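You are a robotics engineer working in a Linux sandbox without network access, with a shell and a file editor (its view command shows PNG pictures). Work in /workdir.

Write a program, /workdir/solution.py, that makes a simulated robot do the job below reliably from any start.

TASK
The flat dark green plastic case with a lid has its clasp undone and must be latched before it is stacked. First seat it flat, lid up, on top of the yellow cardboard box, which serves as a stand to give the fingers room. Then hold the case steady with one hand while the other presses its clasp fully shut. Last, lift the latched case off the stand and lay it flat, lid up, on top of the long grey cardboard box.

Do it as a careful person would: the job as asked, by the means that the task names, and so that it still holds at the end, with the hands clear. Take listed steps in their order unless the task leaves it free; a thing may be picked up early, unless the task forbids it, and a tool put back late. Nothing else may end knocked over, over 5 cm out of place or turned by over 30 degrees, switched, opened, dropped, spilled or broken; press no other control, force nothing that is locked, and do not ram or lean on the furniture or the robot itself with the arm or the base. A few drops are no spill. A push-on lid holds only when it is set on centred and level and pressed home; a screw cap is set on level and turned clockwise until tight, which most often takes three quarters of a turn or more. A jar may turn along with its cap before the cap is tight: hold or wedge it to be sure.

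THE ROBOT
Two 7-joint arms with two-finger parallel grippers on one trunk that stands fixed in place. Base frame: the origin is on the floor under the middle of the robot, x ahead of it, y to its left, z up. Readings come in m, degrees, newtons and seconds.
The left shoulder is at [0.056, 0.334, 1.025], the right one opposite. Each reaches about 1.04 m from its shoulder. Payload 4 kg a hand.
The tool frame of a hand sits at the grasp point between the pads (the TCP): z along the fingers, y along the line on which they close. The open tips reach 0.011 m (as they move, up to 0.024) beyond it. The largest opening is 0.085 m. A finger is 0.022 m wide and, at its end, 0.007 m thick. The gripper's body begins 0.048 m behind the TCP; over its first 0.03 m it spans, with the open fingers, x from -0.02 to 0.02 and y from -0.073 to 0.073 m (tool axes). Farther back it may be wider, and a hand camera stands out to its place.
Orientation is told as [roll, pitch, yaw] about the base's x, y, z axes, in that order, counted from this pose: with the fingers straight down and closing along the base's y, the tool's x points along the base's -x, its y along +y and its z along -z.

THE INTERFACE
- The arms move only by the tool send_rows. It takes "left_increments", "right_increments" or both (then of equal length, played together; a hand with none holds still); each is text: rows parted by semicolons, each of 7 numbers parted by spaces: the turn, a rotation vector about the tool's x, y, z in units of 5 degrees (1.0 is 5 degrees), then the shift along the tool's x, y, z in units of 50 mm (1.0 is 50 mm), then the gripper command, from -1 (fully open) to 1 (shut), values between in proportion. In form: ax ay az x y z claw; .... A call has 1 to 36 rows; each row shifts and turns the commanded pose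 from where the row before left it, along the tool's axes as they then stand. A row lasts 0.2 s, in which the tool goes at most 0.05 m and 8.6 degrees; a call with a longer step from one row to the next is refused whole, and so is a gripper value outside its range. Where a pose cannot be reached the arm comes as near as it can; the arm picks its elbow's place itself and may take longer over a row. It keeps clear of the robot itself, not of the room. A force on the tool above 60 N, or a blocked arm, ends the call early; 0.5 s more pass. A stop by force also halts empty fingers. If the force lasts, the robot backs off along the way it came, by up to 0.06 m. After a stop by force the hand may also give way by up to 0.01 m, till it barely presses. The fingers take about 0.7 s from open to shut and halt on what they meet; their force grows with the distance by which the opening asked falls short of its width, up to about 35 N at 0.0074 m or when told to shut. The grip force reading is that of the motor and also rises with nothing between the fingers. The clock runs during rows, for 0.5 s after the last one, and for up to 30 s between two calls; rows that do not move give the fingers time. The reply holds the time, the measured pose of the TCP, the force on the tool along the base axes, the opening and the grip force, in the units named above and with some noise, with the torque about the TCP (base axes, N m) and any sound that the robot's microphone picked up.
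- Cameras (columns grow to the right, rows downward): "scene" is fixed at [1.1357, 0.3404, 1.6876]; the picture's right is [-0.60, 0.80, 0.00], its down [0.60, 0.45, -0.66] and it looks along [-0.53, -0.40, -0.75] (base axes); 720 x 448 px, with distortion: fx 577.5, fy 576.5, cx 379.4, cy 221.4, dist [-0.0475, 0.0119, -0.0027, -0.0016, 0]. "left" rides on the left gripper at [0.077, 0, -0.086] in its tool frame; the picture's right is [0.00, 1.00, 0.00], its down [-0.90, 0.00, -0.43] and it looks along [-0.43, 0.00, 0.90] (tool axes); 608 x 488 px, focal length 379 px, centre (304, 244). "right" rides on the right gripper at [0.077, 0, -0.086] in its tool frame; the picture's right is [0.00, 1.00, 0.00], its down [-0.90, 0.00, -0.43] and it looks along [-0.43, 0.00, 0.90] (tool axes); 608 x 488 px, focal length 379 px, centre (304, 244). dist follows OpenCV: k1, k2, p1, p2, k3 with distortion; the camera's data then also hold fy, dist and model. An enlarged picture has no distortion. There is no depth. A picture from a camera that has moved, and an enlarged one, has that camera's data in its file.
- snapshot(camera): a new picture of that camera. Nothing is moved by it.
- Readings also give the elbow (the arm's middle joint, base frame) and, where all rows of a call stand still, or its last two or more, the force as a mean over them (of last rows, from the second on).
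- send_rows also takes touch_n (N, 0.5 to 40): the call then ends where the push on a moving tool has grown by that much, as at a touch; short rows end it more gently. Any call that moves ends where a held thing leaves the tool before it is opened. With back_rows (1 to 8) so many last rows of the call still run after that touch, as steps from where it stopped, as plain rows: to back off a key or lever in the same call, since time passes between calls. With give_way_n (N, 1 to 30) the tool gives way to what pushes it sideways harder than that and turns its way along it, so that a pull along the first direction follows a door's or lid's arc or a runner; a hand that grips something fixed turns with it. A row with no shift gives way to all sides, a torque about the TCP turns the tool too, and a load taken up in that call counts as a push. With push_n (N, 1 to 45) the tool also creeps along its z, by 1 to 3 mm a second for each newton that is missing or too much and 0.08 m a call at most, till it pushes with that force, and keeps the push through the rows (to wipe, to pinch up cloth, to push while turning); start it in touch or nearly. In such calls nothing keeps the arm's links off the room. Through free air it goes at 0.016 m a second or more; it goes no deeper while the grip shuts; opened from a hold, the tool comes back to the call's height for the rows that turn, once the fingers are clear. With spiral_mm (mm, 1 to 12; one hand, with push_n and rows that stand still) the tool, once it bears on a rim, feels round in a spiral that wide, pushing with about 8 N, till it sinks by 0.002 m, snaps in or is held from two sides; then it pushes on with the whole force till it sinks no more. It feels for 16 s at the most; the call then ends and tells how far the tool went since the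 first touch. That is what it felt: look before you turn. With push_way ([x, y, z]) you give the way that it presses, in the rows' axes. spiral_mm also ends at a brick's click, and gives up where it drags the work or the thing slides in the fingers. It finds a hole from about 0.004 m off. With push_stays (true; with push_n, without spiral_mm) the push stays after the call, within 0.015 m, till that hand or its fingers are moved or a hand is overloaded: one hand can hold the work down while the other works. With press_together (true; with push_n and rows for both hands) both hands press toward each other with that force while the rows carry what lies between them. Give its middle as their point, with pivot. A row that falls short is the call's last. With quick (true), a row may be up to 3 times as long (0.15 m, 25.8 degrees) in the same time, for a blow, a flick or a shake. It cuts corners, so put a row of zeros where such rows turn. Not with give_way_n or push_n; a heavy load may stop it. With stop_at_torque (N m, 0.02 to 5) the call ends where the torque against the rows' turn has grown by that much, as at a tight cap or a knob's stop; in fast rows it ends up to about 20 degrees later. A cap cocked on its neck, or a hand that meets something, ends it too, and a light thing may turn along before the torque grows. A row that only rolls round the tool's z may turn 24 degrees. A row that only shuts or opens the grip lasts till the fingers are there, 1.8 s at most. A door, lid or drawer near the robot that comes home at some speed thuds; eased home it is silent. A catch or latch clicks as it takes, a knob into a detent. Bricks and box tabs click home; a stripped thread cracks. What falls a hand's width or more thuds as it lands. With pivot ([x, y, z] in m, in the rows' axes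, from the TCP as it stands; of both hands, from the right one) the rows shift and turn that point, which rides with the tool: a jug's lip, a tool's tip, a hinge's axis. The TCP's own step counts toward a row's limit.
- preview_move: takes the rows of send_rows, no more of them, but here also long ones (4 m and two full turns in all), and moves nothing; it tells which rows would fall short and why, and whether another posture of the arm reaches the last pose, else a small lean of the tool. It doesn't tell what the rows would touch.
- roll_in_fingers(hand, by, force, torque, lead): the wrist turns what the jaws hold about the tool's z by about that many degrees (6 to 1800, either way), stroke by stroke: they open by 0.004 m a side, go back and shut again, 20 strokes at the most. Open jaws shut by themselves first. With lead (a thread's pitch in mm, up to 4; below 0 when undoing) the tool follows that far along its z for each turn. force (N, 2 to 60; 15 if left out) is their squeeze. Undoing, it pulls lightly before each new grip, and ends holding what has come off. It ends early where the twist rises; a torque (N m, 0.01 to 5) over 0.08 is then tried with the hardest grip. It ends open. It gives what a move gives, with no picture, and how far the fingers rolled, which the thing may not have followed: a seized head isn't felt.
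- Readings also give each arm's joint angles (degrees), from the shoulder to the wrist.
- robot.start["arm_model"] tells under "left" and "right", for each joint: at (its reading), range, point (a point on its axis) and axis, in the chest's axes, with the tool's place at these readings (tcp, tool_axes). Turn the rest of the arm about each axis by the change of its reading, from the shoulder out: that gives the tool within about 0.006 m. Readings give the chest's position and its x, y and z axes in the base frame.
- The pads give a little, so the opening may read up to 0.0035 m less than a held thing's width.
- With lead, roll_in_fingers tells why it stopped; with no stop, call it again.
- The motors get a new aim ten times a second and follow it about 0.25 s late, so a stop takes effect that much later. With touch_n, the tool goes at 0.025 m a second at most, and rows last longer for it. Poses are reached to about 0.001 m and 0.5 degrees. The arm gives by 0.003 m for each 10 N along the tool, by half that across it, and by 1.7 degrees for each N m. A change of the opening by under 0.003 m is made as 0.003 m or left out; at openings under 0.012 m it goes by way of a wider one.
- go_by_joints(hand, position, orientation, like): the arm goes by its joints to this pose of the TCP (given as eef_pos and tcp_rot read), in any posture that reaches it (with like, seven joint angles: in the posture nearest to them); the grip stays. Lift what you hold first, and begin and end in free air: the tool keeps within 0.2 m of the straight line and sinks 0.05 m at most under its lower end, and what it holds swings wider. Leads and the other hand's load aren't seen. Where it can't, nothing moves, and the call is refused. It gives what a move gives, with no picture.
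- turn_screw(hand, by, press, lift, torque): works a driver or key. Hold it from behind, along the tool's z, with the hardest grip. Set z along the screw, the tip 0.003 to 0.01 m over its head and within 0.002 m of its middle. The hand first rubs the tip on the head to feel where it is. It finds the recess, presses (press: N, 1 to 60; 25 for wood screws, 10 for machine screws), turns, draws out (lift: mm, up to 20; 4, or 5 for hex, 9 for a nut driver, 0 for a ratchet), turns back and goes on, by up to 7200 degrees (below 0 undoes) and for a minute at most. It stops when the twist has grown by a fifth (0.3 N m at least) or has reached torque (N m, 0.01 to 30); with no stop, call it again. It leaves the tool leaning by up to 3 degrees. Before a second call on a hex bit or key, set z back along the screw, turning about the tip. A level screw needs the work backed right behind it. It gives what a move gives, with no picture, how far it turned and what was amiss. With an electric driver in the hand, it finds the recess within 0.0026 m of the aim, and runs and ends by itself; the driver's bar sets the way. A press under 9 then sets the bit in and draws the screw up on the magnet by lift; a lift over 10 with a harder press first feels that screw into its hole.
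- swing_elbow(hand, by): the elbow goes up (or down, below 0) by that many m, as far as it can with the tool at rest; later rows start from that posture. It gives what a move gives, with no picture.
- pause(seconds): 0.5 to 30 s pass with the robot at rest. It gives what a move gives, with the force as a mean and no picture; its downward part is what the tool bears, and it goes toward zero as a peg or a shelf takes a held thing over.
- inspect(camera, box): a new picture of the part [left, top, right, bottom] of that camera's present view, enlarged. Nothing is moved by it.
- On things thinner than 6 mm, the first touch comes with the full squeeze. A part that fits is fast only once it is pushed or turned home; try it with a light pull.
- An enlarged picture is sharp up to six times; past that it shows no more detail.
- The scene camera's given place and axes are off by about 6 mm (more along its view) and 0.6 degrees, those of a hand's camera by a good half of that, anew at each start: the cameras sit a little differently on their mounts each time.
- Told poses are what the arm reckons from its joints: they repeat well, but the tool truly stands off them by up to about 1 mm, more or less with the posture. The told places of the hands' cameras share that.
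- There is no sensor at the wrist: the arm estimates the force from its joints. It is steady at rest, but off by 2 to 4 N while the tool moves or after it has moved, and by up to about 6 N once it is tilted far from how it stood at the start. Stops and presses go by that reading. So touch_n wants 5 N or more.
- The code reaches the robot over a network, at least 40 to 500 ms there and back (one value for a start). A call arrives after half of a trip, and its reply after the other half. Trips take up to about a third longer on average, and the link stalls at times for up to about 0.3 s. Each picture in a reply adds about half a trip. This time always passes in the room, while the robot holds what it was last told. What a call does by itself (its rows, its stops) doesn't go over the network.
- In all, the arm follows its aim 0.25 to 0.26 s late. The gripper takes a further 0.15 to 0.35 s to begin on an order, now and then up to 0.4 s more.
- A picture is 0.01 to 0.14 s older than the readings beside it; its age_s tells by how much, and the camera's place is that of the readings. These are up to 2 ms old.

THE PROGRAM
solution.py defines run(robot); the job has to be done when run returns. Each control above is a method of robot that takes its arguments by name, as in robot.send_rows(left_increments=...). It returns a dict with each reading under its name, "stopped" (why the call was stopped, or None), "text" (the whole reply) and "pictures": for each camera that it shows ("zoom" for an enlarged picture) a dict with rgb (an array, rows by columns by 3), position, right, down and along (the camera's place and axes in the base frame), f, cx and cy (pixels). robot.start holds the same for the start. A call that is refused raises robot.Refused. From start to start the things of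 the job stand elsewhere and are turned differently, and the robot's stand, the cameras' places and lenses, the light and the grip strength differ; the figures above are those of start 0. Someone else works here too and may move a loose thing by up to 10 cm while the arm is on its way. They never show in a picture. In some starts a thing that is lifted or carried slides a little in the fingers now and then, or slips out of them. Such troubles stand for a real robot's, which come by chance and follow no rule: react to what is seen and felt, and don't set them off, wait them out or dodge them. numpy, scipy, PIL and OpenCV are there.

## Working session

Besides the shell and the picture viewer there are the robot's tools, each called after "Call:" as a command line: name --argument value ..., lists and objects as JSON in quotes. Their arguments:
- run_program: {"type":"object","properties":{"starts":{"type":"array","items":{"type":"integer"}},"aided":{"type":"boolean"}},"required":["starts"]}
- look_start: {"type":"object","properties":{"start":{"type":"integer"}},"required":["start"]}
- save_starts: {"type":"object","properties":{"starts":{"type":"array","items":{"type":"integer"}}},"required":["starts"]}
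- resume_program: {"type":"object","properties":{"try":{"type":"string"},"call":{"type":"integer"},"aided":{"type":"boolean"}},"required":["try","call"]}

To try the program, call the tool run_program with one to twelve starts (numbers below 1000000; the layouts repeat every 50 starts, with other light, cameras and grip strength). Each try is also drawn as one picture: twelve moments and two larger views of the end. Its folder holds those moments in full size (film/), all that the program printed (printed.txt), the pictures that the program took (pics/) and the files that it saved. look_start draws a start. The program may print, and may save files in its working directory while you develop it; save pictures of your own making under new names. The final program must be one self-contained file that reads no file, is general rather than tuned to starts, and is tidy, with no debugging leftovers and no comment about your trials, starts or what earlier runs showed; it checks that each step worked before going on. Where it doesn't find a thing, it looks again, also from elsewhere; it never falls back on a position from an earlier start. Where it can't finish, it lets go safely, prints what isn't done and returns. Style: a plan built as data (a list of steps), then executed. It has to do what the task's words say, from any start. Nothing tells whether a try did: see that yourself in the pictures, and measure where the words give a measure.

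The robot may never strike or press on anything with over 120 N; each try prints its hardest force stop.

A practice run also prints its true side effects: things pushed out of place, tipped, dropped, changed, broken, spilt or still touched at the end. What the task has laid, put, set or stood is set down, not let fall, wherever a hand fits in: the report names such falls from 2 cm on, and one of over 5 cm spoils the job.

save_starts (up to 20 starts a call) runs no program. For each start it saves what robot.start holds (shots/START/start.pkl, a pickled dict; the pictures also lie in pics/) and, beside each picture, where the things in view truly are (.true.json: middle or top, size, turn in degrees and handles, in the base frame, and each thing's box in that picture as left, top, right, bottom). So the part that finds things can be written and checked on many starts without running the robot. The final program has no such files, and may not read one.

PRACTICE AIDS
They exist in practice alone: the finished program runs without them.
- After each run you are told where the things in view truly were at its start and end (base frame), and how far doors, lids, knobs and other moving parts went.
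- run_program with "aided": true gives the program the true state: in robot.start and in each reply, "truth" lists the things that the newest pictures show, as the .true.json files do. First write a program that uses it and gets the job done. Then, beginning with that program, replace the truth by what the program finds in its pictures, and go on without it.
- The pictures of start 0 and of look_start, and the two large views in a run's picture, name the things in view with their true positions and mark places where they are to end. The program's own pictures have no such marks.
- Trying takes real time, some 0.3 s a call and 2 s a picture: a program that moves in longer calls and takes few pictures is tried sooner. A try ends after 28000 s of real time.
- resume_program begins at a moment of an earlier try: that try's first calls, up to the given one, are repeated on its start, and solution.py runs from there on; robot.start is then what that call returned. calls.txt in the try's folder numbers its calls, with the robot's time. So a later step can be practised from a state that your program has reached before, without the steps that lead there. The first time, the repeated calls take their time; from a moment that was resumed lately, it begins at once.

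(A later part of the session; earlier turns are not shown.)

```bash
cd /workdir && cat src/d_view.py src/e_find.py; cat dev/data.py dev/s5.py dev/s4.py
```

```text
# ---------------------------------------------------------------- pictures

# Blocks that enclose a hand, in its tool frame: (x from, to, y from, to, z from, to).
HAND_BLOCKS = [(-0.023, 0.023, -0.076, 0.076, -0.10, -0.045), (-0.046, 0.046, -0.046, 0.046, -0.36, -0.07),
               (-0.058, 0.105, -0.024, 0.024, -0.12, -0.07), (0.0, 0.088, -0.05, 0.05, -0.17, -0.13)]
CORNERS = np.array([(i, j, k) for i in (0, 1) for j in (0, 1) for k in (0, 1)])
EDGES = [(a, a | bit) for a in range(8) for bit in (1, 2, 4) if not a & bit]


def block_corners(block):
    low, high = np.array(block[::2]), np.array(block[1::2])
    return low + CORNERS * (high - low)


def corners_of(thing, margin=0.0):
    (a, b), height = thing.half + margin, SIZES[thing.name][2]
    return thing.to_base(block_corners((-a, a, -b, b, -margin, height + margin)))


def robot_outline(hands, camera):
    """Convex point sets that enclose what a camera may see of the robot."""
    parts = []
    for hand in ("left", "right"):
        position, axes = hands.pose(hand)
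        inner = hands.opening(hand) / 2
        tip = 0.026 - 0.013 * (2 * inner / WIDE) ** 2
        blocks = []
        for side in (-1, 1):
            blocks.append((-0.013, 0.013, side * (inner - 0.002), side * (inner + 0.017), tip - 0.045, tip))
            blocks.append((-0.022, 0.022, side * (inner - 0.006), side * (inner + 0.034), -0.07, tip - 0.042))
        if camera != hand:
            blocks += HAND_BLOCKS
            joints = (position - WRIST_TO_TCP * axes[:, 2], hands.reading[hand + "_elbow"], SHOULDERS[hand])
            knobs = [joint + 0.06 * np.vstack([np.eye(3), -np.eye(3), 1.16 * (CORNERS - 0.5)]) for joint in joints]
            parts += [np.vstack(knobs[:2]), np.vstack(knobs[1:])]
        parts += [position + block_corners(block) @ axes.T for block in blocks]
    return parts


class View:
    """One picture with its camera. Colours are told as logarithms, counted from the bench's colour."""

    def __init__(self, picture, robot_parts, mount_error=np.zeros(6)):
        self.camera = picture
        self.set_mount_error(mount_error)
        self.rgb = picture["rgb"].astype(np.float32)
        self.clear = self.clear_of(robot_parts, np.ones(self.rgb.shape[:2], np.float32))
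        self.tones = tones_of(cv2.GaussianBlur(self.rgb, (0, 0), 0.9)) - self.bench_tone()
        self.shares = {}

    def set_mount_error(self, error):
        """Shifts (m) and turns (radians) the camera in its own axes, away from where it is told to be."""
        axes = np.column_stack([self.camera[key] for key in ("right", "down", "along")])
        self.position = self.camera["position"] + axes @ error[:3]
        self.axes = axes @ Rotation.from_rotvec(error[3:]).as_matrix()

    def bench_tone(self):
        """The commonest colour of the worktop; its hue is taken where it is not burnt out."""
        x, y = np.meshgrid(np.arange(0.55, 1.0, 0.004), np.arange(-0.7, 0.7, 0.004))
        pixels = self.project(np.stack([x, y, np.full_like(x, BENCH_Z)], -1))
        rgb = sample(self.rgb, pixels)[sample(self.clear, pixels) > 0.99]
        if len(rgb) < 200:
            rgb = self.rgb[::4, ::4].reshape(-1, 3)
        tones = tones_of(rgb)
        tone = np.median(tones[tones[:, 0] >= np.median(tones[:, 0])], axis=0)
        for _ in range(4):
            distance = np.linalg.norm((tones - tone) / (0.2, 0.04, 0.07), axis=1)
            tone = np.median(tones[distance <= np.quantile(distance, 0.33)], axis=0)
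        unburnt = (np.abs(tones - tone) < (0.3, 0.2, 0.15)).all(1) & (rgb.max(1) < 243) & (tones[:, 1] > tone[1] - 0.03)
        if np.median(rgb[distance < 1].max(1, initial=0)) > 240 and unburnt.sum() > 50:
            tone[1:] = np.median(tones[unburnt, 1:], axis=0)
        return tone

    def project(self, points):
        local = (points - self.position) @ self.axes
        x, y = np.moveaxis(local[..., :2] / np.maximum(local[..., 2:], 0.005), -1, 0)
        if self.camera.get("dist") is not None:
            k1, k2, p1, p2, k3 = self.camera["dist"]
            r = np.minimum(x * x + y * y, 1.5)
            gain = 1 + r * (k1 + r * (k2 + r * k3))
            x, y = x * gain + 2 * p1 * x * y + p2 * (r + 2 * x * x), y * gain + 2 * p2 * x * y + p1 * (r + 2 * y * y)
        c = self.camera
        return np.stack([c["cx"] + c["f"] * x, c["cy"] + c.get("fy", c["f"]) * y], -1) - 0.5

    def clear_of(self, parts, clear=None):
        """A map that is 0 where the robot or one of these convex parts covers the picture."""
        clear = (self.clear if clear is None else clear).copy()
        for points in parts:
            if ((points - self.position) @ self.axes[:, 2]).max() > 0.02:
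                pixels = np.clip(self.project(points), -5000, 5000)
                cv2.fillConvexPoly(clear, cv2.convexHull(np.int32(pixels.round())), 0.0)
        return clear


def tones_of(rgb):
    """Brightness, redness and yellowness."""
    return np.log(rgb + 4) @ np.array([[1 / 3, 1, 0.5], [1 / 3, -1, 0.5], [1 / 3, 0, -1]], np.float32)


def sample(image, pixels):
    """The image at these pixels, 0 outside it."""
    flat = pixels.reshape(-1, pixels.shape[-2], 2).astype(np.float32)
    return cv2.remap(image, flat, None, cv2.INTER_LINEAR).reshape(pixels.shape[:-1] + image.shape[2:])


# ---------------------------------------------------------------- finding the things

# Brightness, redness and yellowness against the bench, each with its spread.
PALETTE = {
    "bench": ((-0.05, 0.01, 0.01), (0.25, 0.04, 0.06)),
    "floor": ((-0.40, -0.17, -0.42), (0.45, 0.06, 0.08)),
    "yellow top": ((-0.25, 0.05, 0.68), (0.20, 0.06, 0.15)),
    "yellow side": ((-0.90, 0.15, 0.95), (0.35, 0.08, 0.25)),
    "grey top": ((-0.13, -0.085, -0.20), (0.20, 0.05, 0.055)),
    "grey side": ((-0.72, 0.00, -0.06), (0.25, 0.055, 0.085)),
    "brown top": ((-0.25, 0.06, 0.18), (0.22, 0.045, 0.055)),
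    "brown side": ((-0.70, 0.12, 0.28), (0.25, 0.05, 0.075)),
    "case top": ((-0.85, -0.22, -0.13), (0.25, 0.065, 0.07)),
    "case top label": ((-1.05, -0.08, -0.23), (0.25, 0.055, 0.06)),
    "case side": ((-1.45, -0.18, -0.06), (0.35, 0.09, 0.11)),
}
OTHER_COLOURS = 3.0  # weight of all that is not in the palette
WORK_AREA = (0.44, 1.0, -0.76, 0.56)
GRID = 0.004
ROUNDING = {"case": 0.0012}


def colour_share(view, part):
    """For each pixel, how likely it shows a part whose name begins so."""
    if not view.shares:
        densities = {name: np.exp(-0.5 * (((view.tones - np.float32(mean)) / np.float32(spread)) ** 2).sum(-1))
                     / np.float32(np.prod(spread)) for name, (mean, spread) in PALETTE.items()}
        total = sum(densities.values()) + OTHER_COLOURS
        view.shares = {name: density / total for name, density in densities.items()}
    return sum(share for name, share in view.shares.items() if name.startswith(part))


def candidates(view, clear, name, foot, area, count):
    """Distinct places where the thing's footprint fits the colours, the best first."""
    reach = int(np.linalg.norm(SIZES[name][:2]) / 2 / GRID) + 4
    xs, ys = (np.arange(low - reach * GRID, high + reach * GRID + 1e-6, GRID) for low, high in (area[:2], area[2:]))
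    x, y = np.meshgrid(xs, ys, indexing="ij")
    layers = []
    for level, part in ((1.0, name + " top"), (0.55, name), (0.1, name)):
        pixels = view.project(np.stack([x, y, np.full_like(x, foot + level * SIZES[name][2])], -1))
        layers.append(sample((2 * colour_share(view, part) - 1) * clear, pixels))
    footprint = cv2.morphologyEx(0.8 * np.min(layers, 0) + 0.2 * np.mean(layers, 0), cv2.MORPH_CLOSE, np.ones((3, 3)))
    offsets = np.stack(np.meshgrid(*[GRID * np.arange(-reach, reach + 1)] * 2, indexing="ij"), -1)
    yaws, scores = np.arange(-90.0, 90.0, 4.0), []
    for yaw in yaws:
        depth = Thing(name, 0.0, 0.0, yaw).inside_by(offsets)
        inside = np.clip(depth / GRID + 0.5, 0, 1).astype(np.float32)
        ring = np.float32((depth < -0.004) & (depth > -0.016))
        scores.append(cv2.matchTemplate(footprint, inside / inside.sum(), cv2.TM_CCORR)
                      - cv2.matchTemplate(np.maximum(footprint, 0), ring / ring.sum(), cv2.TM_CCORR))
    scores, found = np.array(scores), []
    for _ in range(count):
        k, i, j = np.unravel_index(np.argmax(scores), scores.shape)
        found.append(Thing(name, xs[i + reach], ys[j + reach], yaws[k], foot))
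        scores[np.abs(wrap(yaws - yaws[k], 180)) < 14, max(0, i - 3):i + 4, max(0, j - 3):j + 4] = -np.inf
    return found


def edge_points(view, thing):
    """Points on those edges of the thing that show in the picture, and the edges' directions."""
    corners = corners_of(thing, -ROUNDING.get(thing.name, 0.0))
    local = np.append(turned(view.position[:2] - thing.xy, -thing.yaw), view.position[2] - thing.foot)
    facing = np.array([local < (*-thing.half, 0), local > (*thing.half, SIZES[thing.name][2])])
    points, ways = [], []
    for a, b in EDGES:
        faces = sum(int(facing[CORNERS[a, axis], axis]) for axis in range(3) if CORNERS[a, axis] == CORNERS[b, axis])
        if faces == 1 or (faces == 2 and thing.name not in ROUNDING):
            length = np.linalg.norm(corners[b] - corners[a])
            way = (corners[b] - corners[a]) / length
            along = np.arange(0.006, length - 0.005, 0.0025)
            points.append(corners[a] + along[:, None] * way)
            ways.append(np.tile(way, (len(along), 1)))
    return np.vstack(points), np.vstack(ways)


class Outline:
    """The picture's contrast on short strips across a thing's edges."""
    ACROSS = np.arange(-24, 24.01, 0.25)

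    def __init__(self, view, clear, thing, blur=0.8):
        self.points, ways = edge_points(view, thing)
        self.pixels = view.project(self.points)
        tangent = view.project(self.points + 0.001 * ways) - self.pixels
        self.normals = tangent[:, ::-1] * (1, -1) / (np.linalg.norm(tangent, axis=1, keepdims=True) + 1e-9)
        strips = self.pixels[:, None] + self.ACROSS[:, None] * self.normals[:, None]
        profile = cv2.GaussianBlur(sample(view.rgb, strips), (0, 0), sigmaX=4 * blur, sigmaY=1.0)
        self.seen = cv2.erode(sample(clear, strips), np.ones((1, 17), np.uint8)) > 0.99
        self.slope = np.linalg.norm(np.gradient(profile, 0.25, axis=1), axis=-1) * self.seen
        self.contrast = self.slope / (profile.mean(-1) + 40)

    def matches(self):
        """Which points have an edge of the picture right by them, and its offset in pixels."""
        near = np.flatnonzero(np.abs(self.ACROSS) <= 2.5)
        peak = near[np.argmax(self.slope[:, near], axis=1)]
        return (self.contrast[np.arange(len(peak)), peak] > 0.03) & (np.abs(self.ACROSS[peak]) <= 2), self.ACROSS[peak]


def fit_edges(view, clear, thing):
    """Moves the thing till its edges lie on those of the picture."""
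    steps = np.stack(np.meshgrid(*[np.arange(-7, 8)] * 3), -1).reshape(-1, 3)
    for shift, turn, blur in ((0.0013, 0.7, 1.4), (0.0003, 0.2, 0.8)):
        outline = Outline(view, clear, thing, blur)
        strength = np.where(outline.seen, outline.contrast / (outline.contrast + 0.08), 0.15)
        motions = ([shift, 0, 0], [0, shift, 0], np.radians(turn) * np.cross(UP, outline.points - [*thing.xy, 0]))
        effects = [((view.project(outline.points + motion) - outline.pixels) * outline.normals).sum(1) for motion in motions]
        index = np.clip(np.rint((steps @ effects + 24) * 4), 0, len(outline.ACROSS) - 1).astype(int)
        best = steps[np.argmax(strength[np.arange(len(strength)), index].sum(1))]
        thing = replace(thing, x=thing.x + best[0] * shift, y=thing.y + best[1] * shift, yaw=thing.yaw + best[2] * turn)
    return thing


def evidence(view, clear, thing):
    """Shares of the thing's edges that are in plain view and that are confirmed; share of its colour within them."""
    outline = Outline(view, clear, thing)
    within = (1 - view.clear_of([corners_of(thing, -0.003)], np.ones_like(clear))) * clear
    colour = float((colour_share(view, thing.name) * within).sum() / (within.sum() + 20))
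    return outline.seen[:, len(outline.ACROSS) // 2].mean(), outline.matches()[0].mean(), colour


def merit(view, clear, thing):
    """1 for a thing that is seen whole and without doubt, 0 or less for one that is not there."""
    seen, confirmed, colour = evidence(view, clear, thing)
    return (confirmed - 1.5 * (seen - confirmed)) * min(1.0, colour / 0.6) - (colour < 0.25)


def find(view, clear, name, foot, area=WORK_AREA, count=4):
    """The likeliest pose of the thing in the area, with its merit."""
    best = (None, -np.inf)
    for rough in candidates(view, clear, name, foot, area, count):
        thing = fit_edges(view, clear, rough)
        best = max(best, (thing, merit(view, clear, thing)), key=lambda pair: pair[1])
        if best[1] > 0.8:
            break
    return best


def fit_mount(sightings):
    """The camera's error on its mount that makes several views of unmoved things agree.

    Sightings are (view, clear, thing). Returns the error and the things as they then stand.
    """
    first = {thing.name: thing for _, _, thing in sightings}
    names, marks = list(first), []
    for view, clear, thing in sightings:
        outline = Outline(view, clear, thing)
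        good, offsets = outline.matches()
        own_points = (outline.points[good] - [*thing.xy, thing.foot]) @ turn_z(thing.yaw)
        marks.append((own_points, (outline.pixels + offsets[:, None] * outline.normals)[good], outline.normals[good]))
    scale = np.array([0.002] * 3 + [0.0035] * 3)

    def things_at(values):
        changes = values[6:].reshape(-1, 3) * (0.001, 0.001, 0.5)
        return {name: replace(first[name], x=first[name].x + dx, y=first[name].y + dy, yaw=first[name].yaw + turn)
                for name, (dx, dy, turn) in zip(names, changes)}

    def misfits(values):
        things, parts = things_at(values), [values[:6]]
        for (view, _, thing), (own_points, pixels, normals) in zip(sightings, marks):
            view.set_mount_error(values[:6] * scale)
            miss = ((view.project(things[thing.name].to_base(own_points)) - pixels) * normals).sum(1)
            parts.append(0.3 * np.arcsinh(2 * miss) / 2)
        return np.concatenate(parts)

    values = least_squares(misfits, np.zeros(6 + 3 * len(names))).x
    return values[:6] * scale, things_at(values)


import pickle,glob,json,numpy as np
NAMES={'chipboard screw box':'yellow','wire wool box':'grey','coach bolt box':'brown','green parts case':'case'}
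def truth_of(tr,Thing,turned,wrap):
    out={}
    for t in tr:
        n=NAMES.get(t['name'])
        if n=='case':
            yaw=wrap(t['yaw']+90); out[n]=Thing('case',*(np.array(t['centre'][:2])+turned([0.001,0],yaw)),yaw,t['centre'][2]-0.015); out['tilt']=t['tilt']
        elif n: out[n]=Thing(n,*t['centre'][:2],t['yaw'])
        if t['name']=='green case clasp': out['clasp']=t['now']
    return out
def runs(pat='runs/01[23]_*'):
    for f in sorted(glob.glob(f'/workdir/{pat}/looks.pkl')):
        yield f.split('/')[-2],pickle.load(open(f,'rb'))
class FakeHands:
    def __init__(s,reading,tool_axes):
        if isinstance(reading,str):
            import ast; r={}
            for line in reading.split('\n'):
                if ': [' in line or '_width' in line:
                    k,v=line.split(': ',1)
                    try: r[k]=ast.literal_eval(v)
                    except Exception: pass
            reading=r
        s.reading=reading; s.ta=tool_axes
    def pose(s,h): return np.array(s.reading[h+'_eef_pos'],float),s.ta(*s.reading[h+'_tcp_rot'])
    def opening(s,h): return s.reading[h+'_grip_width']
import sys,time; sys.path.insert(0,'dev')
exec(''.join(open('src/'+f).read() for f in('a_base.py','b_motion.py','d_view.py','e_find.py')))
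from data import *
from multiprocessing import Pool
cv2.setNumThreads(1); np.set_printoptions(suppress=True,precision=2,linewidth=220)
def err(e,t): return '(%4.1f %4.1f %4.1f)'%(*(e.xy-t.xy)*1e3,wrap(e.yaw-t.yaw,180))
def one(f):
    name=f.split('/')[-2]; L=pickle.load(open(f,'rb')); T={}
    for l in L: T.update(truth_of(l['truth'],Thing,turned,wrap))
    mk=lambda l,m=np.zeros(6): View(l['pictures']['left'],robot_outline(FakeHands(l['reading'],tool_axes),'left'),m)
    S=[]; first={}; ms=[]
    for l in L[1:5]:
        v=mk(l); case=None
        for n in('case','yellow','grey'):
            cl=v.clear if case is None else v.clear_of([corners_of(case,0.004)])
            if n in first: e=fit_edges(v,cl,first[n]); m=merit(v,cl,e)
            else: e,m=find(v,cl,n,T[n].foot); first[n]=e
            if n=='case': case=e
            ms.append(m)
            if m>0.6: S.append((v,cl,e))
    t0=time.time(); m,th=fit_mount(S); th.setdefault('case',T['case']); out=f'{name:12} {np.array(ms[:3])} n{len(S)} raw{err(first["case"],T["case"])} ->'
    for l,ns in zip(L[5:],(('case','brown'),('yellow',),('grey',))):
        v=mk(l,m)
        for n in ns:
            cl=v.clear if n=='case' else v.clear_of([corners_of(th['case'],0.003)]); c=th['case']
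            e,q=find(v,cl,n,T[n].foot,*([(c.x-.07,c.x+.07,c.y-.07,c.y+.07),8] if n=='brown' else [])); out+=f' {n[0]}{err(e,T[n])}{q:.2f}'
    return out+f' {m[:3]*1e3}'
if __name__=='__main__':
    for r in Pool(2).map(one,[f for f in sorted(glob.glob('/workdir/runs/01[45]_*/looks.pkl')) if '014_start13' not in f]): print(r)
import sys,time; sys.path.insert(0,'dev')
exec(''.join(open('src/'+f).read() for f in('a_base.py','b_motion.py','d_view.py','e_find.py')))
from data import *
ims=[]
for a in sys.argv[1:]:
    run,tag,part=a.split(':'); L=pickle.load(open(f'runs/{run}/looks.pkl','rb')); l=[x for x in L if x['tag']==tag and 'left' in x['pictures']][0]
    v=View(l['pictures']['left'],robot_outline(FakeHands(l['reading'],tool_axes),'left'))
    print(a,np.median(v.tones.reshape(-1,3),0))
    ims.append(np.vstack([v.rgb,255*np.dstack([colour_share(v,part+' top'),colour_share(v,part),1-v.clear])]))
cv2.imwrite('dev/a.png',cv2.resize(np.hstack(ims).clip(0,255).astype(np.uint8)[:,:,::-1],None,fx=.65,fy=.65,interpolation=cv2.INTER_AREA))
```

```bash
cd /workdir && cat dev/mont.py; ls runs/015_start28 runs/015_start28/pics; python dev/s5.py
```

```text
import sys
from PIL import Image, ImageDraw
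out=sys.argv[1]; cols=int(sys.argv[2]); sc=float(sys.argv[3]); fs=sys.argv[4:]
ims=[]
for f in fs:
    rot=0
    if '@' in f: f,r=f.split('@'); rot=int(r)
    im=Image.open(f).convert('RGB')
    if rot: im=im.rotate(rot,expand=True)
    im=im.resize((int(im.width*sc),int(im.height*sc)),Image.LANCZOS); ImageDraw.Draw(im).text((3,3),f[-38:],fill=(255,255,0)); ims.append(im)
w=max(i.width for i in ims);h=max(i.height for i in ims)
W=Image.new('RGB',(w*cols,h*((len(ims)+cols-1)//cols)))
for j,im in enumerate(ims): W.paste(im,((j%cols)*w,(j//cols)*h))
W.save(out)
runs/015_start28:
calls.txt
film
film.png
looks.pkl
pics
printed.txt
solution.py

runs/015_start28/pics:
000_left.json
000_left.png
000_right.json
000_right.png
000_scene.json
000_scene.png
004_left.json
004_left.png
008_left.json
008_left.png
011_left.json
011_left.png
013_left.json
013_left.png
017_left.json
017_left.png
021_left.json
021_left.png
023_left.json
023_left.png
014_start12  [1.   0.87 0.99] n9 raw( 2.3  1.0  0.3) -> c(-1.0 -1.6  0.2)0.86 b(-1.3 -0.5  0.7)0.58 y(-2.0 -1.0  0.6)0.58 g(-1.7 -0.4  0.4)0.91 [3.22 1.21 2.43]
014_start14  [0.51 0.97 0.96] n7 raw(-0.7  2.2  0.1) -> c(-1.7 -0.4  0.1)0.89 b(23.2 25.3 -89.7)0.20 y(-1.3  1.0 -0.6)0.93 g(-1.1  1.9  0.3)0.96 [ 1.31 -1.41  6.3 ]
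014_start15  [0.53 0.97 0.97] n8 raw( 3.6 -1.5  0.4) -> c(-1.4 -4.4  0.1)0.89 b(23.8 20.7 89.5)0.26 y(-3.0 -3.6 -0.4)0.95 g(-4.0 -3.0 -0.1)0.95 [3.11 0.61 1.3 ]
014_start16  [1.   0.94 0.85] n9 raw(-0.4  0.4  1.0) -> c( 1.2 -2.4  0.6)0.85 b( 1.1 -2.1  0.8)0.53 y( 0.0 -1.6 -0.1)0.92 g( 0.1 -2.3  0.6)0.94 [ 0.09 -1.11  1.94]
014_start17  [-0.55  0.94 -0.57] n3 raw(-203.0 -793.8 -0.3) -> c( 1.3 -1.7  0.1)0.86 b(26.0 24.6 -89.6)0.27 y( 1.4 -0.4 -0.3)0.83 g( 1.0 -1.0  0.1)0.56 [ 0.75 -0.79 -0.08]
014_start18  [0.55 0.95 0.96] n7 raw(-2.0  4.5  0.3) -> c( 0.3  0.7  0.1)0.89 b(-0.1  1.5  0.4)0.58 y( 0.7  1.7  0.6)1.00 g( 1.0  0.3  0.6)0.96 [ 0.16 -2.85  6.68]
014_start19  [0.65 0.8  0.92] n8 raw(-2.3  0.2  0.3) -> c(-0.4  0.7  0.6)0.84 b(-0.4  0.9  0.7)0.56 y( 0.1  0.0  0.6)0.91 g( 0.6 -0.1  0.3)0.94 [-1.75  0.48  0.73]
014_start3   [0.78 0.98 1.  ] n9 raw(-1.4 -1.0  0.4) -> c(-0.3 -1.7  0.4)0.86 b(22.7 -44.4 20.3)-0.03 y( 0.3 -0.6  0.6)0.90 g( 0.4 -0.8  0.2)0.98 [-1.44  0.03 -2.06]
014_start7   [-1.    0.93 -0.68] n3 raw(-302.8 -931.8 17.5) -> c(-165.2 273.8 -24.3)-1.00 b(20.6 -68.3 -48.0)0.01 y( 0.7  0.9  0.3)0.90 g( 0.0  0.6 -0.4)0.96 [ 2.1  -0.8   1.13]
014_start8   [0.71 0.98 0.79] n7 raw( 2.0 -3.0 -0.2) -> c( 1.3 -0.4  0.3)0.85 b( 0.4  0.4  0.5)0.59 y( 0.6  0.0 -0.2)0.90 g( 0.6  0.6 -0.1)0.95 [0.23 1.16 3.85]
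014_start9   [0.77 1.   0.94] n9 raw( 0.3  4.3  0.5) -> c( 0.0 -1.0  0.1)0.88 b( 0.1 -0.2  0.5)0.56 y(-0.3 -0.7 -0.1)0.93 g( 0.0  0.7  0.3)0.88 [ 0.34 -1.52  2.05]
015_start13  [-0.23  0.71  0.97] n4 raw(-189.8 -711.7  0.1) -> c(-0.8  0.3  0.3)0.88 b(93.8 45.8  2.8)-0.26 y(-0.7  0.6 -0.3)0.93 g(-0.7  1.0  0.3)0.99 [ 1.66  0.58 -0.45]
015_start14  [-0.24  0.97  0.97] n4 raw(-135.4 -1036.2 -69.6) -> c(-1.4  0.4 -0.3)0.88 b(22.6 26.9 89.9)0.23 y(-2.3  2.0 -0.8)0.93 g(-1.7  2.7  0.3)0.98 [ 1.87 -1.25  3.45]
015_start16  [1.   0.93 0.87] n6 raw(-0.4  1.0  0.6) -> c( 1.7 -2.4  0.4)0.85 b( 1.8 -1.9  0.9)0.56 y( 1.7 -2.0 -0.1)0.94 g( 1.5 -3.0  0.6)0.93 [-0.24 -0.69  2.35]
015_start17  [0.47 0.94 0.99] n8 raw( 3.3  1.8 -0.1) -> c( 0.6 -0.7  0.1)0.85 b(25.2 25.2 -90.0)0.27 y( 0.3  0.0 -0.3)0.77 g( 0.0  0.0  0.3)0.57 [1.23 0.45 0.08]
015_start22  [0.76 0.93 0.91] n7 raw( 5.0  1.0  0.3) -> c(-0.4  1.0  0.1)0.89 b(-0.3  1.7  0.3)0.59 y(-1.0  2.0  0.6)0.98 g( 0.0  1.4  0.3)0.95 [3.17 2.07 1.3 ]
015_start25  [0.67 0.92 0.95] n7 raw(-1.7 -1.7  0.3) -> c(-0.4 -0.3  0.6)0.85 b(-0.1  0.3  0.7)0.56 y( 0.3  1.4  1.0)0.93 g( 0.9  0.0  0.2)0.99 [-1.65  0.35 -1.94]
015_start28  [0.5  0.71 0.91] n4 raw( 2.4 -5.8  0.1) -> c(-0.4 -5.3 -0.1)0.85 b(-0.4 -3.8  0.8)0.58 y(-0.9 -4.3 -0.7)1.00 g(-1.4 -3.7 -0.5)0.99 [ 0.07  1.27 -1.28]
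015_start3   [0.77 0.98 1.  ] n7 raw(-1.4 -1.3  0.6) -> c(-0.6 -2.0  0.3)0.85 b(24.0 24.1 -89.5)0.22 y(-0.3 -1.0  0.4)0.90 g(-1.0 -0.1 -0.2)0.98 [-1.18  0.4  -2.59]
```

View /workdir/start0/pics/000_scene.png

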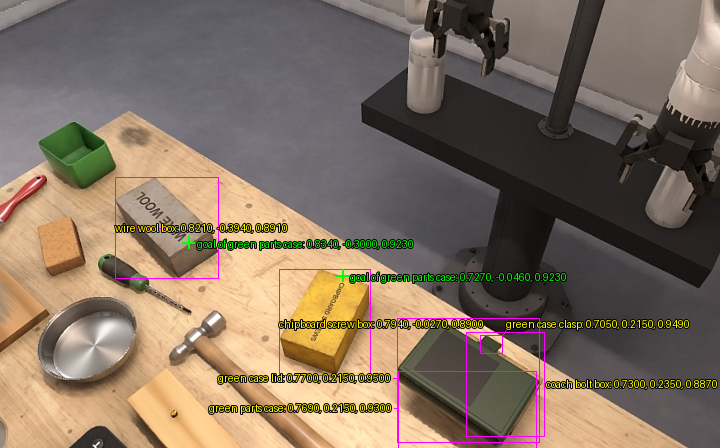

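```bash
cd /workdir && ls shots/0 shots/0/pics start0 start0/pics; python - <<'E'
import json,glob
d=json.load(open(glob.glob('shots/0/pics/*scene*.true.json')[0]))
for t in (d if isinstance(d,list) else d.get('things',d)): print(t)
E
grep -l goal -r shots start0 runs --include=*.json --include=*.txt | head
```

```text
shots/0:
pics
start.pkl

shots/0/pics:
000_left.json
000_left.png
000_left.true.json
000_right.json
000_right.png
000_right.true.json
000_scene.json
000_scene.png
000_scene.true.json

start0:
pics

start0/pics:
000_left.json
000_left.png
000_right.json
000_right.png
000_scene.json
000_scene.png
{'name': 'green parts case', 'centre': [0.769, 0.215, 0.93], 'size': [0.17, 0.108, 0.03], 'yaw': -90.0, 'tilt': 0, 'foot_top_z': [0.915, 0.945], 'box': [398, 371, 536, 449]}
{'name': 'chipboard screw box', 'centre': [0.794, -0.027, 0.89], 'size': [0.14, 0.09, 0.06], 'yaw': 16.0, 'tilt': 0, 'foot_top_z': [0.86, 0.92], 'box': [279, 269, 370, 375]}
{'name': 'green case clasp', 'centre': [0.705, 0.215, 0.949], 'handles': [[0.698, 0.215, 0.948]], 'moves': 'turns', 'axis': [0.0, 1.0, 0.0], 'pivot': [0.716, 0.215, 0.95], 'now': 70.0, 'shut_open': [0.0, 80.0], 'box': [480, 335, 502, 353]}
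{'name': 'wire wool box', 'centre': [0.821, -0.394, 0.891], 'size': [0.19, 0.085, 0.062], 'yaw': -98.0, 'tilt': 0, 'foot_top_z': [0.86, 0.922], 'box': [115, 177, 218, 278]}
{'name': 'coach bolt box', 'centre': [0.73, 0.235, 0.887], 'size': [0.13, 0.08, 0.055], 'yaw': -90.0, 'tilt': 0, 'foot_top_z': [0.86, 0.915], 'box': [466, 332, 544, 436]}
{'name': 'green case lid', 'centre': [0.77, 0.215, 0.95], 'handles': [[0.718, 0.26, 0.95]], 'moves': 'turns', 'axis': [0.0, 1.0, 0.0], 'pivot': [0.823, 0.215, 0.945], 'now': -0.0, 'shut_open': [0.0, 170.0], 'box': [397, 318, 539, 442]}
```

Call:
look_start --start 1

```text
time_s: 0.0
left_eef_pos: [0.3926, 0.2393, 1.1687]
left_tcp_rot: [0.0, 0.0, 0.0]
left_contact_force: [0.0, 0.0, 0.0]
left_torque: [0.0, 0.0, 0.0]
left_grip_width: 0.0851
left_grip_force: 0.0
left_joint angles: [-0.6, 5.0, -17.6, 79.0, 1.5, 96.1, 163.3]
left_elbow: [0.095, 0.3359, 1.4442]
right_eef_pos: [0.4417, -0.1295, 1.0932]
right_tcp_rot: [0.0, -0.1, 0.0]
right_contact_force: [0.0, 0.0, 0.0]
right_torque: [0.0, 0.0, 0.0]
right_grip_width: 0.0851
right_grip_force: 0.0
right_joint angles: [5.0, 19.3, -33.0, 77.7, 10.4, 86.0, 142.8]
right_elbow: [0.1951, -0.325, 1.423]
chest position: [0.0001, 0.0001, 1.0249]
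chest axes: [[1.0, -0.0002, 0.0], [0.0002, 1.0, 0.0], [0.0, 0.0, 1.0]]
pictures: runs/016_start1/pics/000_scene.png, runs/016_start1/pics/000_right.png, runs/016_start1/pics/000_left.png
```

View /workdir/runs/016_start1/pics/000_scene.png

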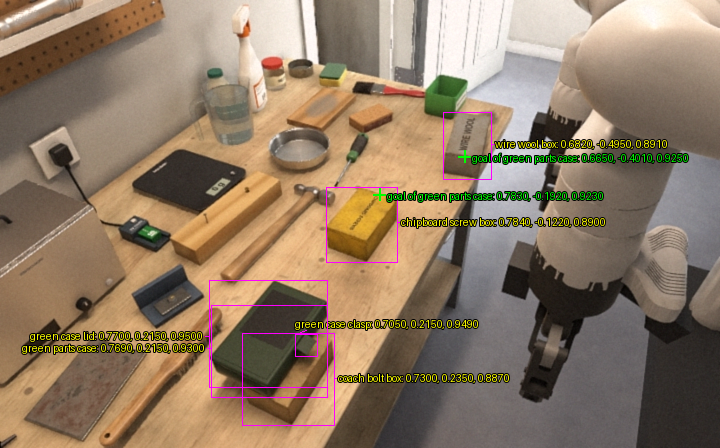

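```bash
cd /workdir && python - <<'E'
import json,glob
d=json.load(open(glob.glob('shots/1/pics/*scene*.true.json')[0]))
for t in d: print(t)
E
cat runs/013_start9/printed.txt | tail -30
```

```text
time_s
things
REFUSED it found no way there; nothing moved
ready 4.4 [8.1, 19.8, -29.9, 77.9, 9.6, 84.9, 142.5]
pick 25.3 [-0.032 -0.072 15.   ] 0.9 w 0.04 40.6
yellow 40.2 0.5 touch -0.0008 True
hold 58.9 [ 3.2e-02 -6.6e-02  7.5e+01] 0.1 w 0.04 41.1
press 4 heard: click [array([ 7., -2.,  1.]), array([ 9., -3.,  0.])] yaw -35 32 [(None, -126.0, [0.69, -0.091, 0.935])] [ 0.691 -0.093] [-0.0]
lift 97.2 [-3.2e-02 -6.6e-02  9.0e+01] 0.2 w 0.04 40.5
grey 109.3 0.0 touch 0.0001 True
```

View /workdir/runs/013_start9/film.png

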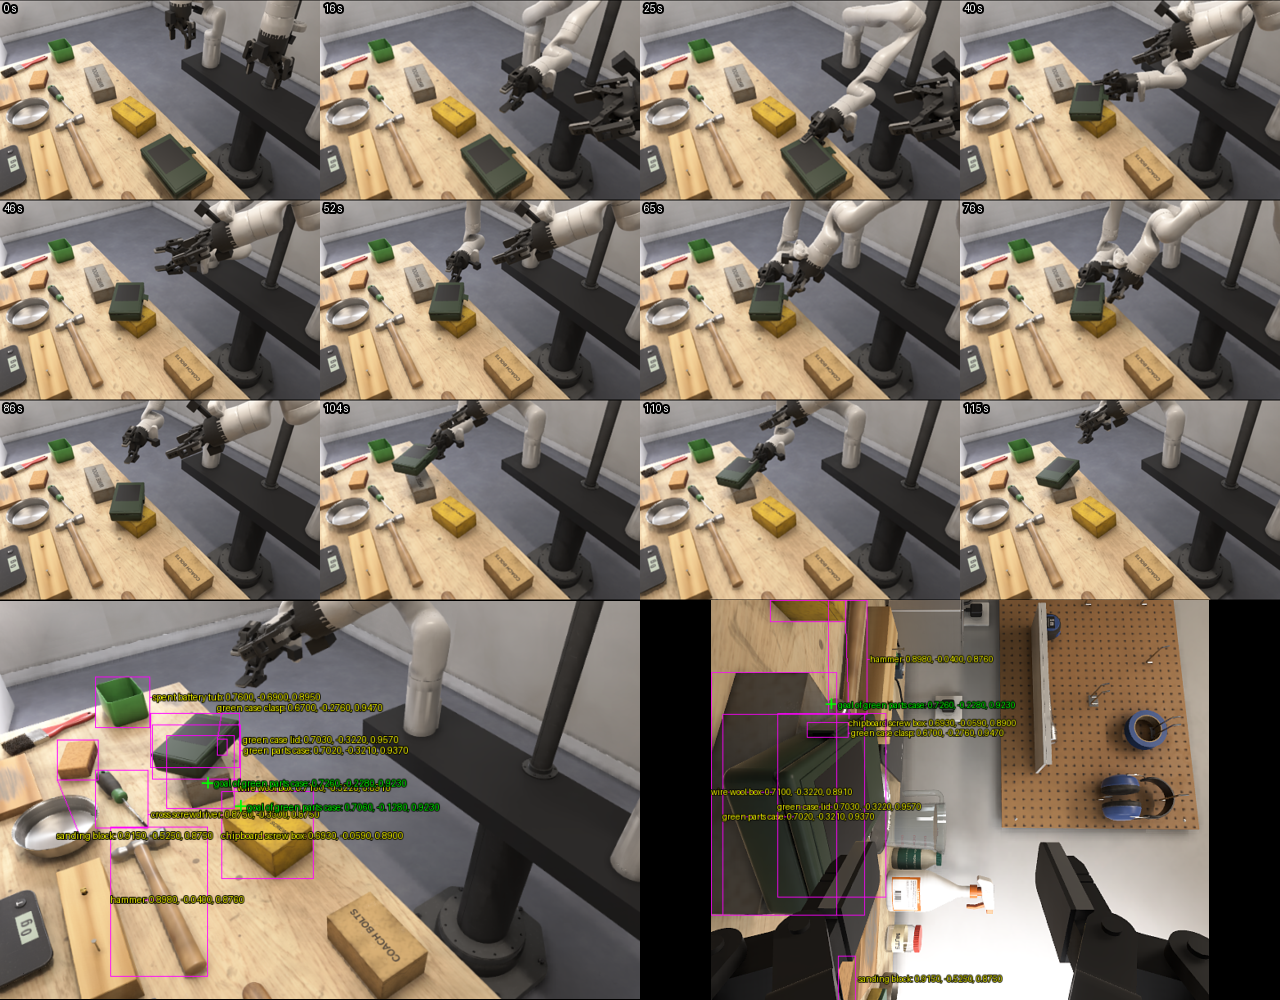

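```bash
cd /workdir && cat dev/s2.py; python - <<'E'
import sys; sys.path.insert(0,'dev')
from data import *
import cv2
ims=[]
for run,tag in (('014_start7','survey'),('014_start7','case'),('014_start17','survey'),('015_start3','case'),('015_start13','survey'),('015_start14','survey')):
    L=pickle.load(open(f'runs/{run}/looks.pkl','rb')); l=[x for x in L if x['tag']==tag][0]
    ims.append(l['pictures']['left']['rgb'])
cv2.imwrite('dev/a.png',np.vstack([np.hstack(ims[:3]),np.hstack(ims[3:])])[:,:,::-1])
E
```

```text
import sys; sys.path.insert(0,'dev')
exec(''.join(open('src/'+f).read() for f in('a_base.py','b_motion.py','d_view.py')))
from data import *
import collections
S=collections.defaultdict(list); rng=np.random.default_rng(0); shown=[]
for name,L in runs():
    T={}
    for l in L[:4]: T.update({k:v for k,v in truth_of(l['truth'],Thing,turned,wrap).items() if k not in T})
    for l in L:
        T.update(truth_of(l['truth'],Thing,turned,wrap))
        for cam,p in l['pictures'].items():
            if cam!='left' or l['tag'] in('start',): continue
            v=View(p,robot_outline(FakeHands(l['reading'],tool_axes),cam))
            if name=='013_start9' and l['tag'] in('case','pick-before','yellow-over','hold-gripped','press-above','grey-target'): shown.append((v.rgb*(0.55+0.45*v.clear[...,None])+(1-v.clear[...,None])*[60,0,60]))
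            things=[T[n] for n in SIZES]
            for t in things:
                cl=v.clear_of([corners_of(o,0.012) for o in things if o is not t and (o.name=='case' or (t.name!='case' and np.linalg.norm(o.xy-v.position[:2])<np.linalg.norm(t.xy-v.position[:2])))])
                H=SIZES[t.name][2]; g=rng.uniform(-.85,.85,(60,2))
                faces={'top':np.c_[g*t.half,np.full(60,H)]}
                for ax in(0,1):
                    for sg in(-1,1):
                        n=np.zeros(3); n[ax]=sg; P=np.zeros((60,3)); P[:,ax]=sg*t.half[ax]; P[:,1-ax]=g[:,0]*t.half[1-ax]; P[:,2]=H/2+g[:,1]*H*.35
                        d=v.position-t.to_base(P.mean(0)); 
                        if (turn_z(t.yaw)@n)@d/np.linalg.norm(d)>0.3: faces[f'side{ax}']=P
                for k,P in faces.items():
                    u=v.project(t.to_base(P))[None]; ok=sample(cl,u)[0]>.99; c=sample(v.tones,u)[0]
                    key=t.name+' '+k[:4]
                    if key=='case top':
                        S['case label'].append(c[ok&(P[:,1]<0.01)&(P[:,1]>-0.055)&(abs(P[:,0])<0.03)]); S['case green'].append(c[ok&(P[:,1]>0.04)])
                    else: S[key].append(c[ok])
            cl=v.clear_of([corners_of(o,0.012) for o in things])
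            for k,(a,b) in dict(bench=(0.64,0.8),floor=(0.3,0.5)).items():
                u=v.project(np.c_[rng.uniform(a,b,200),rng.uniform(-.55,.35,200),np.full(200,.86)])[None]; S[k].append(sample(v.tones,u)[0][sample(cl,u)[0]>.99])
for k in sorted(S):
    c=np.vstack(S[k]); print(k.ljust(12),len(c),*[np.percentile(c[:,i],[2,16,50,84,98]).round(2) for i in range(3)])
cv2.imwrite('dev/a.png',cv2.resize(np.vstack([np.hstack(shown[:3]),np.hstack(shown[-3:])]).clip(0,255).astype(np.uint8)[:,:,::-1],None,fx=.8,fy=.8,interpolation=cv2.INTER_AREA))
```

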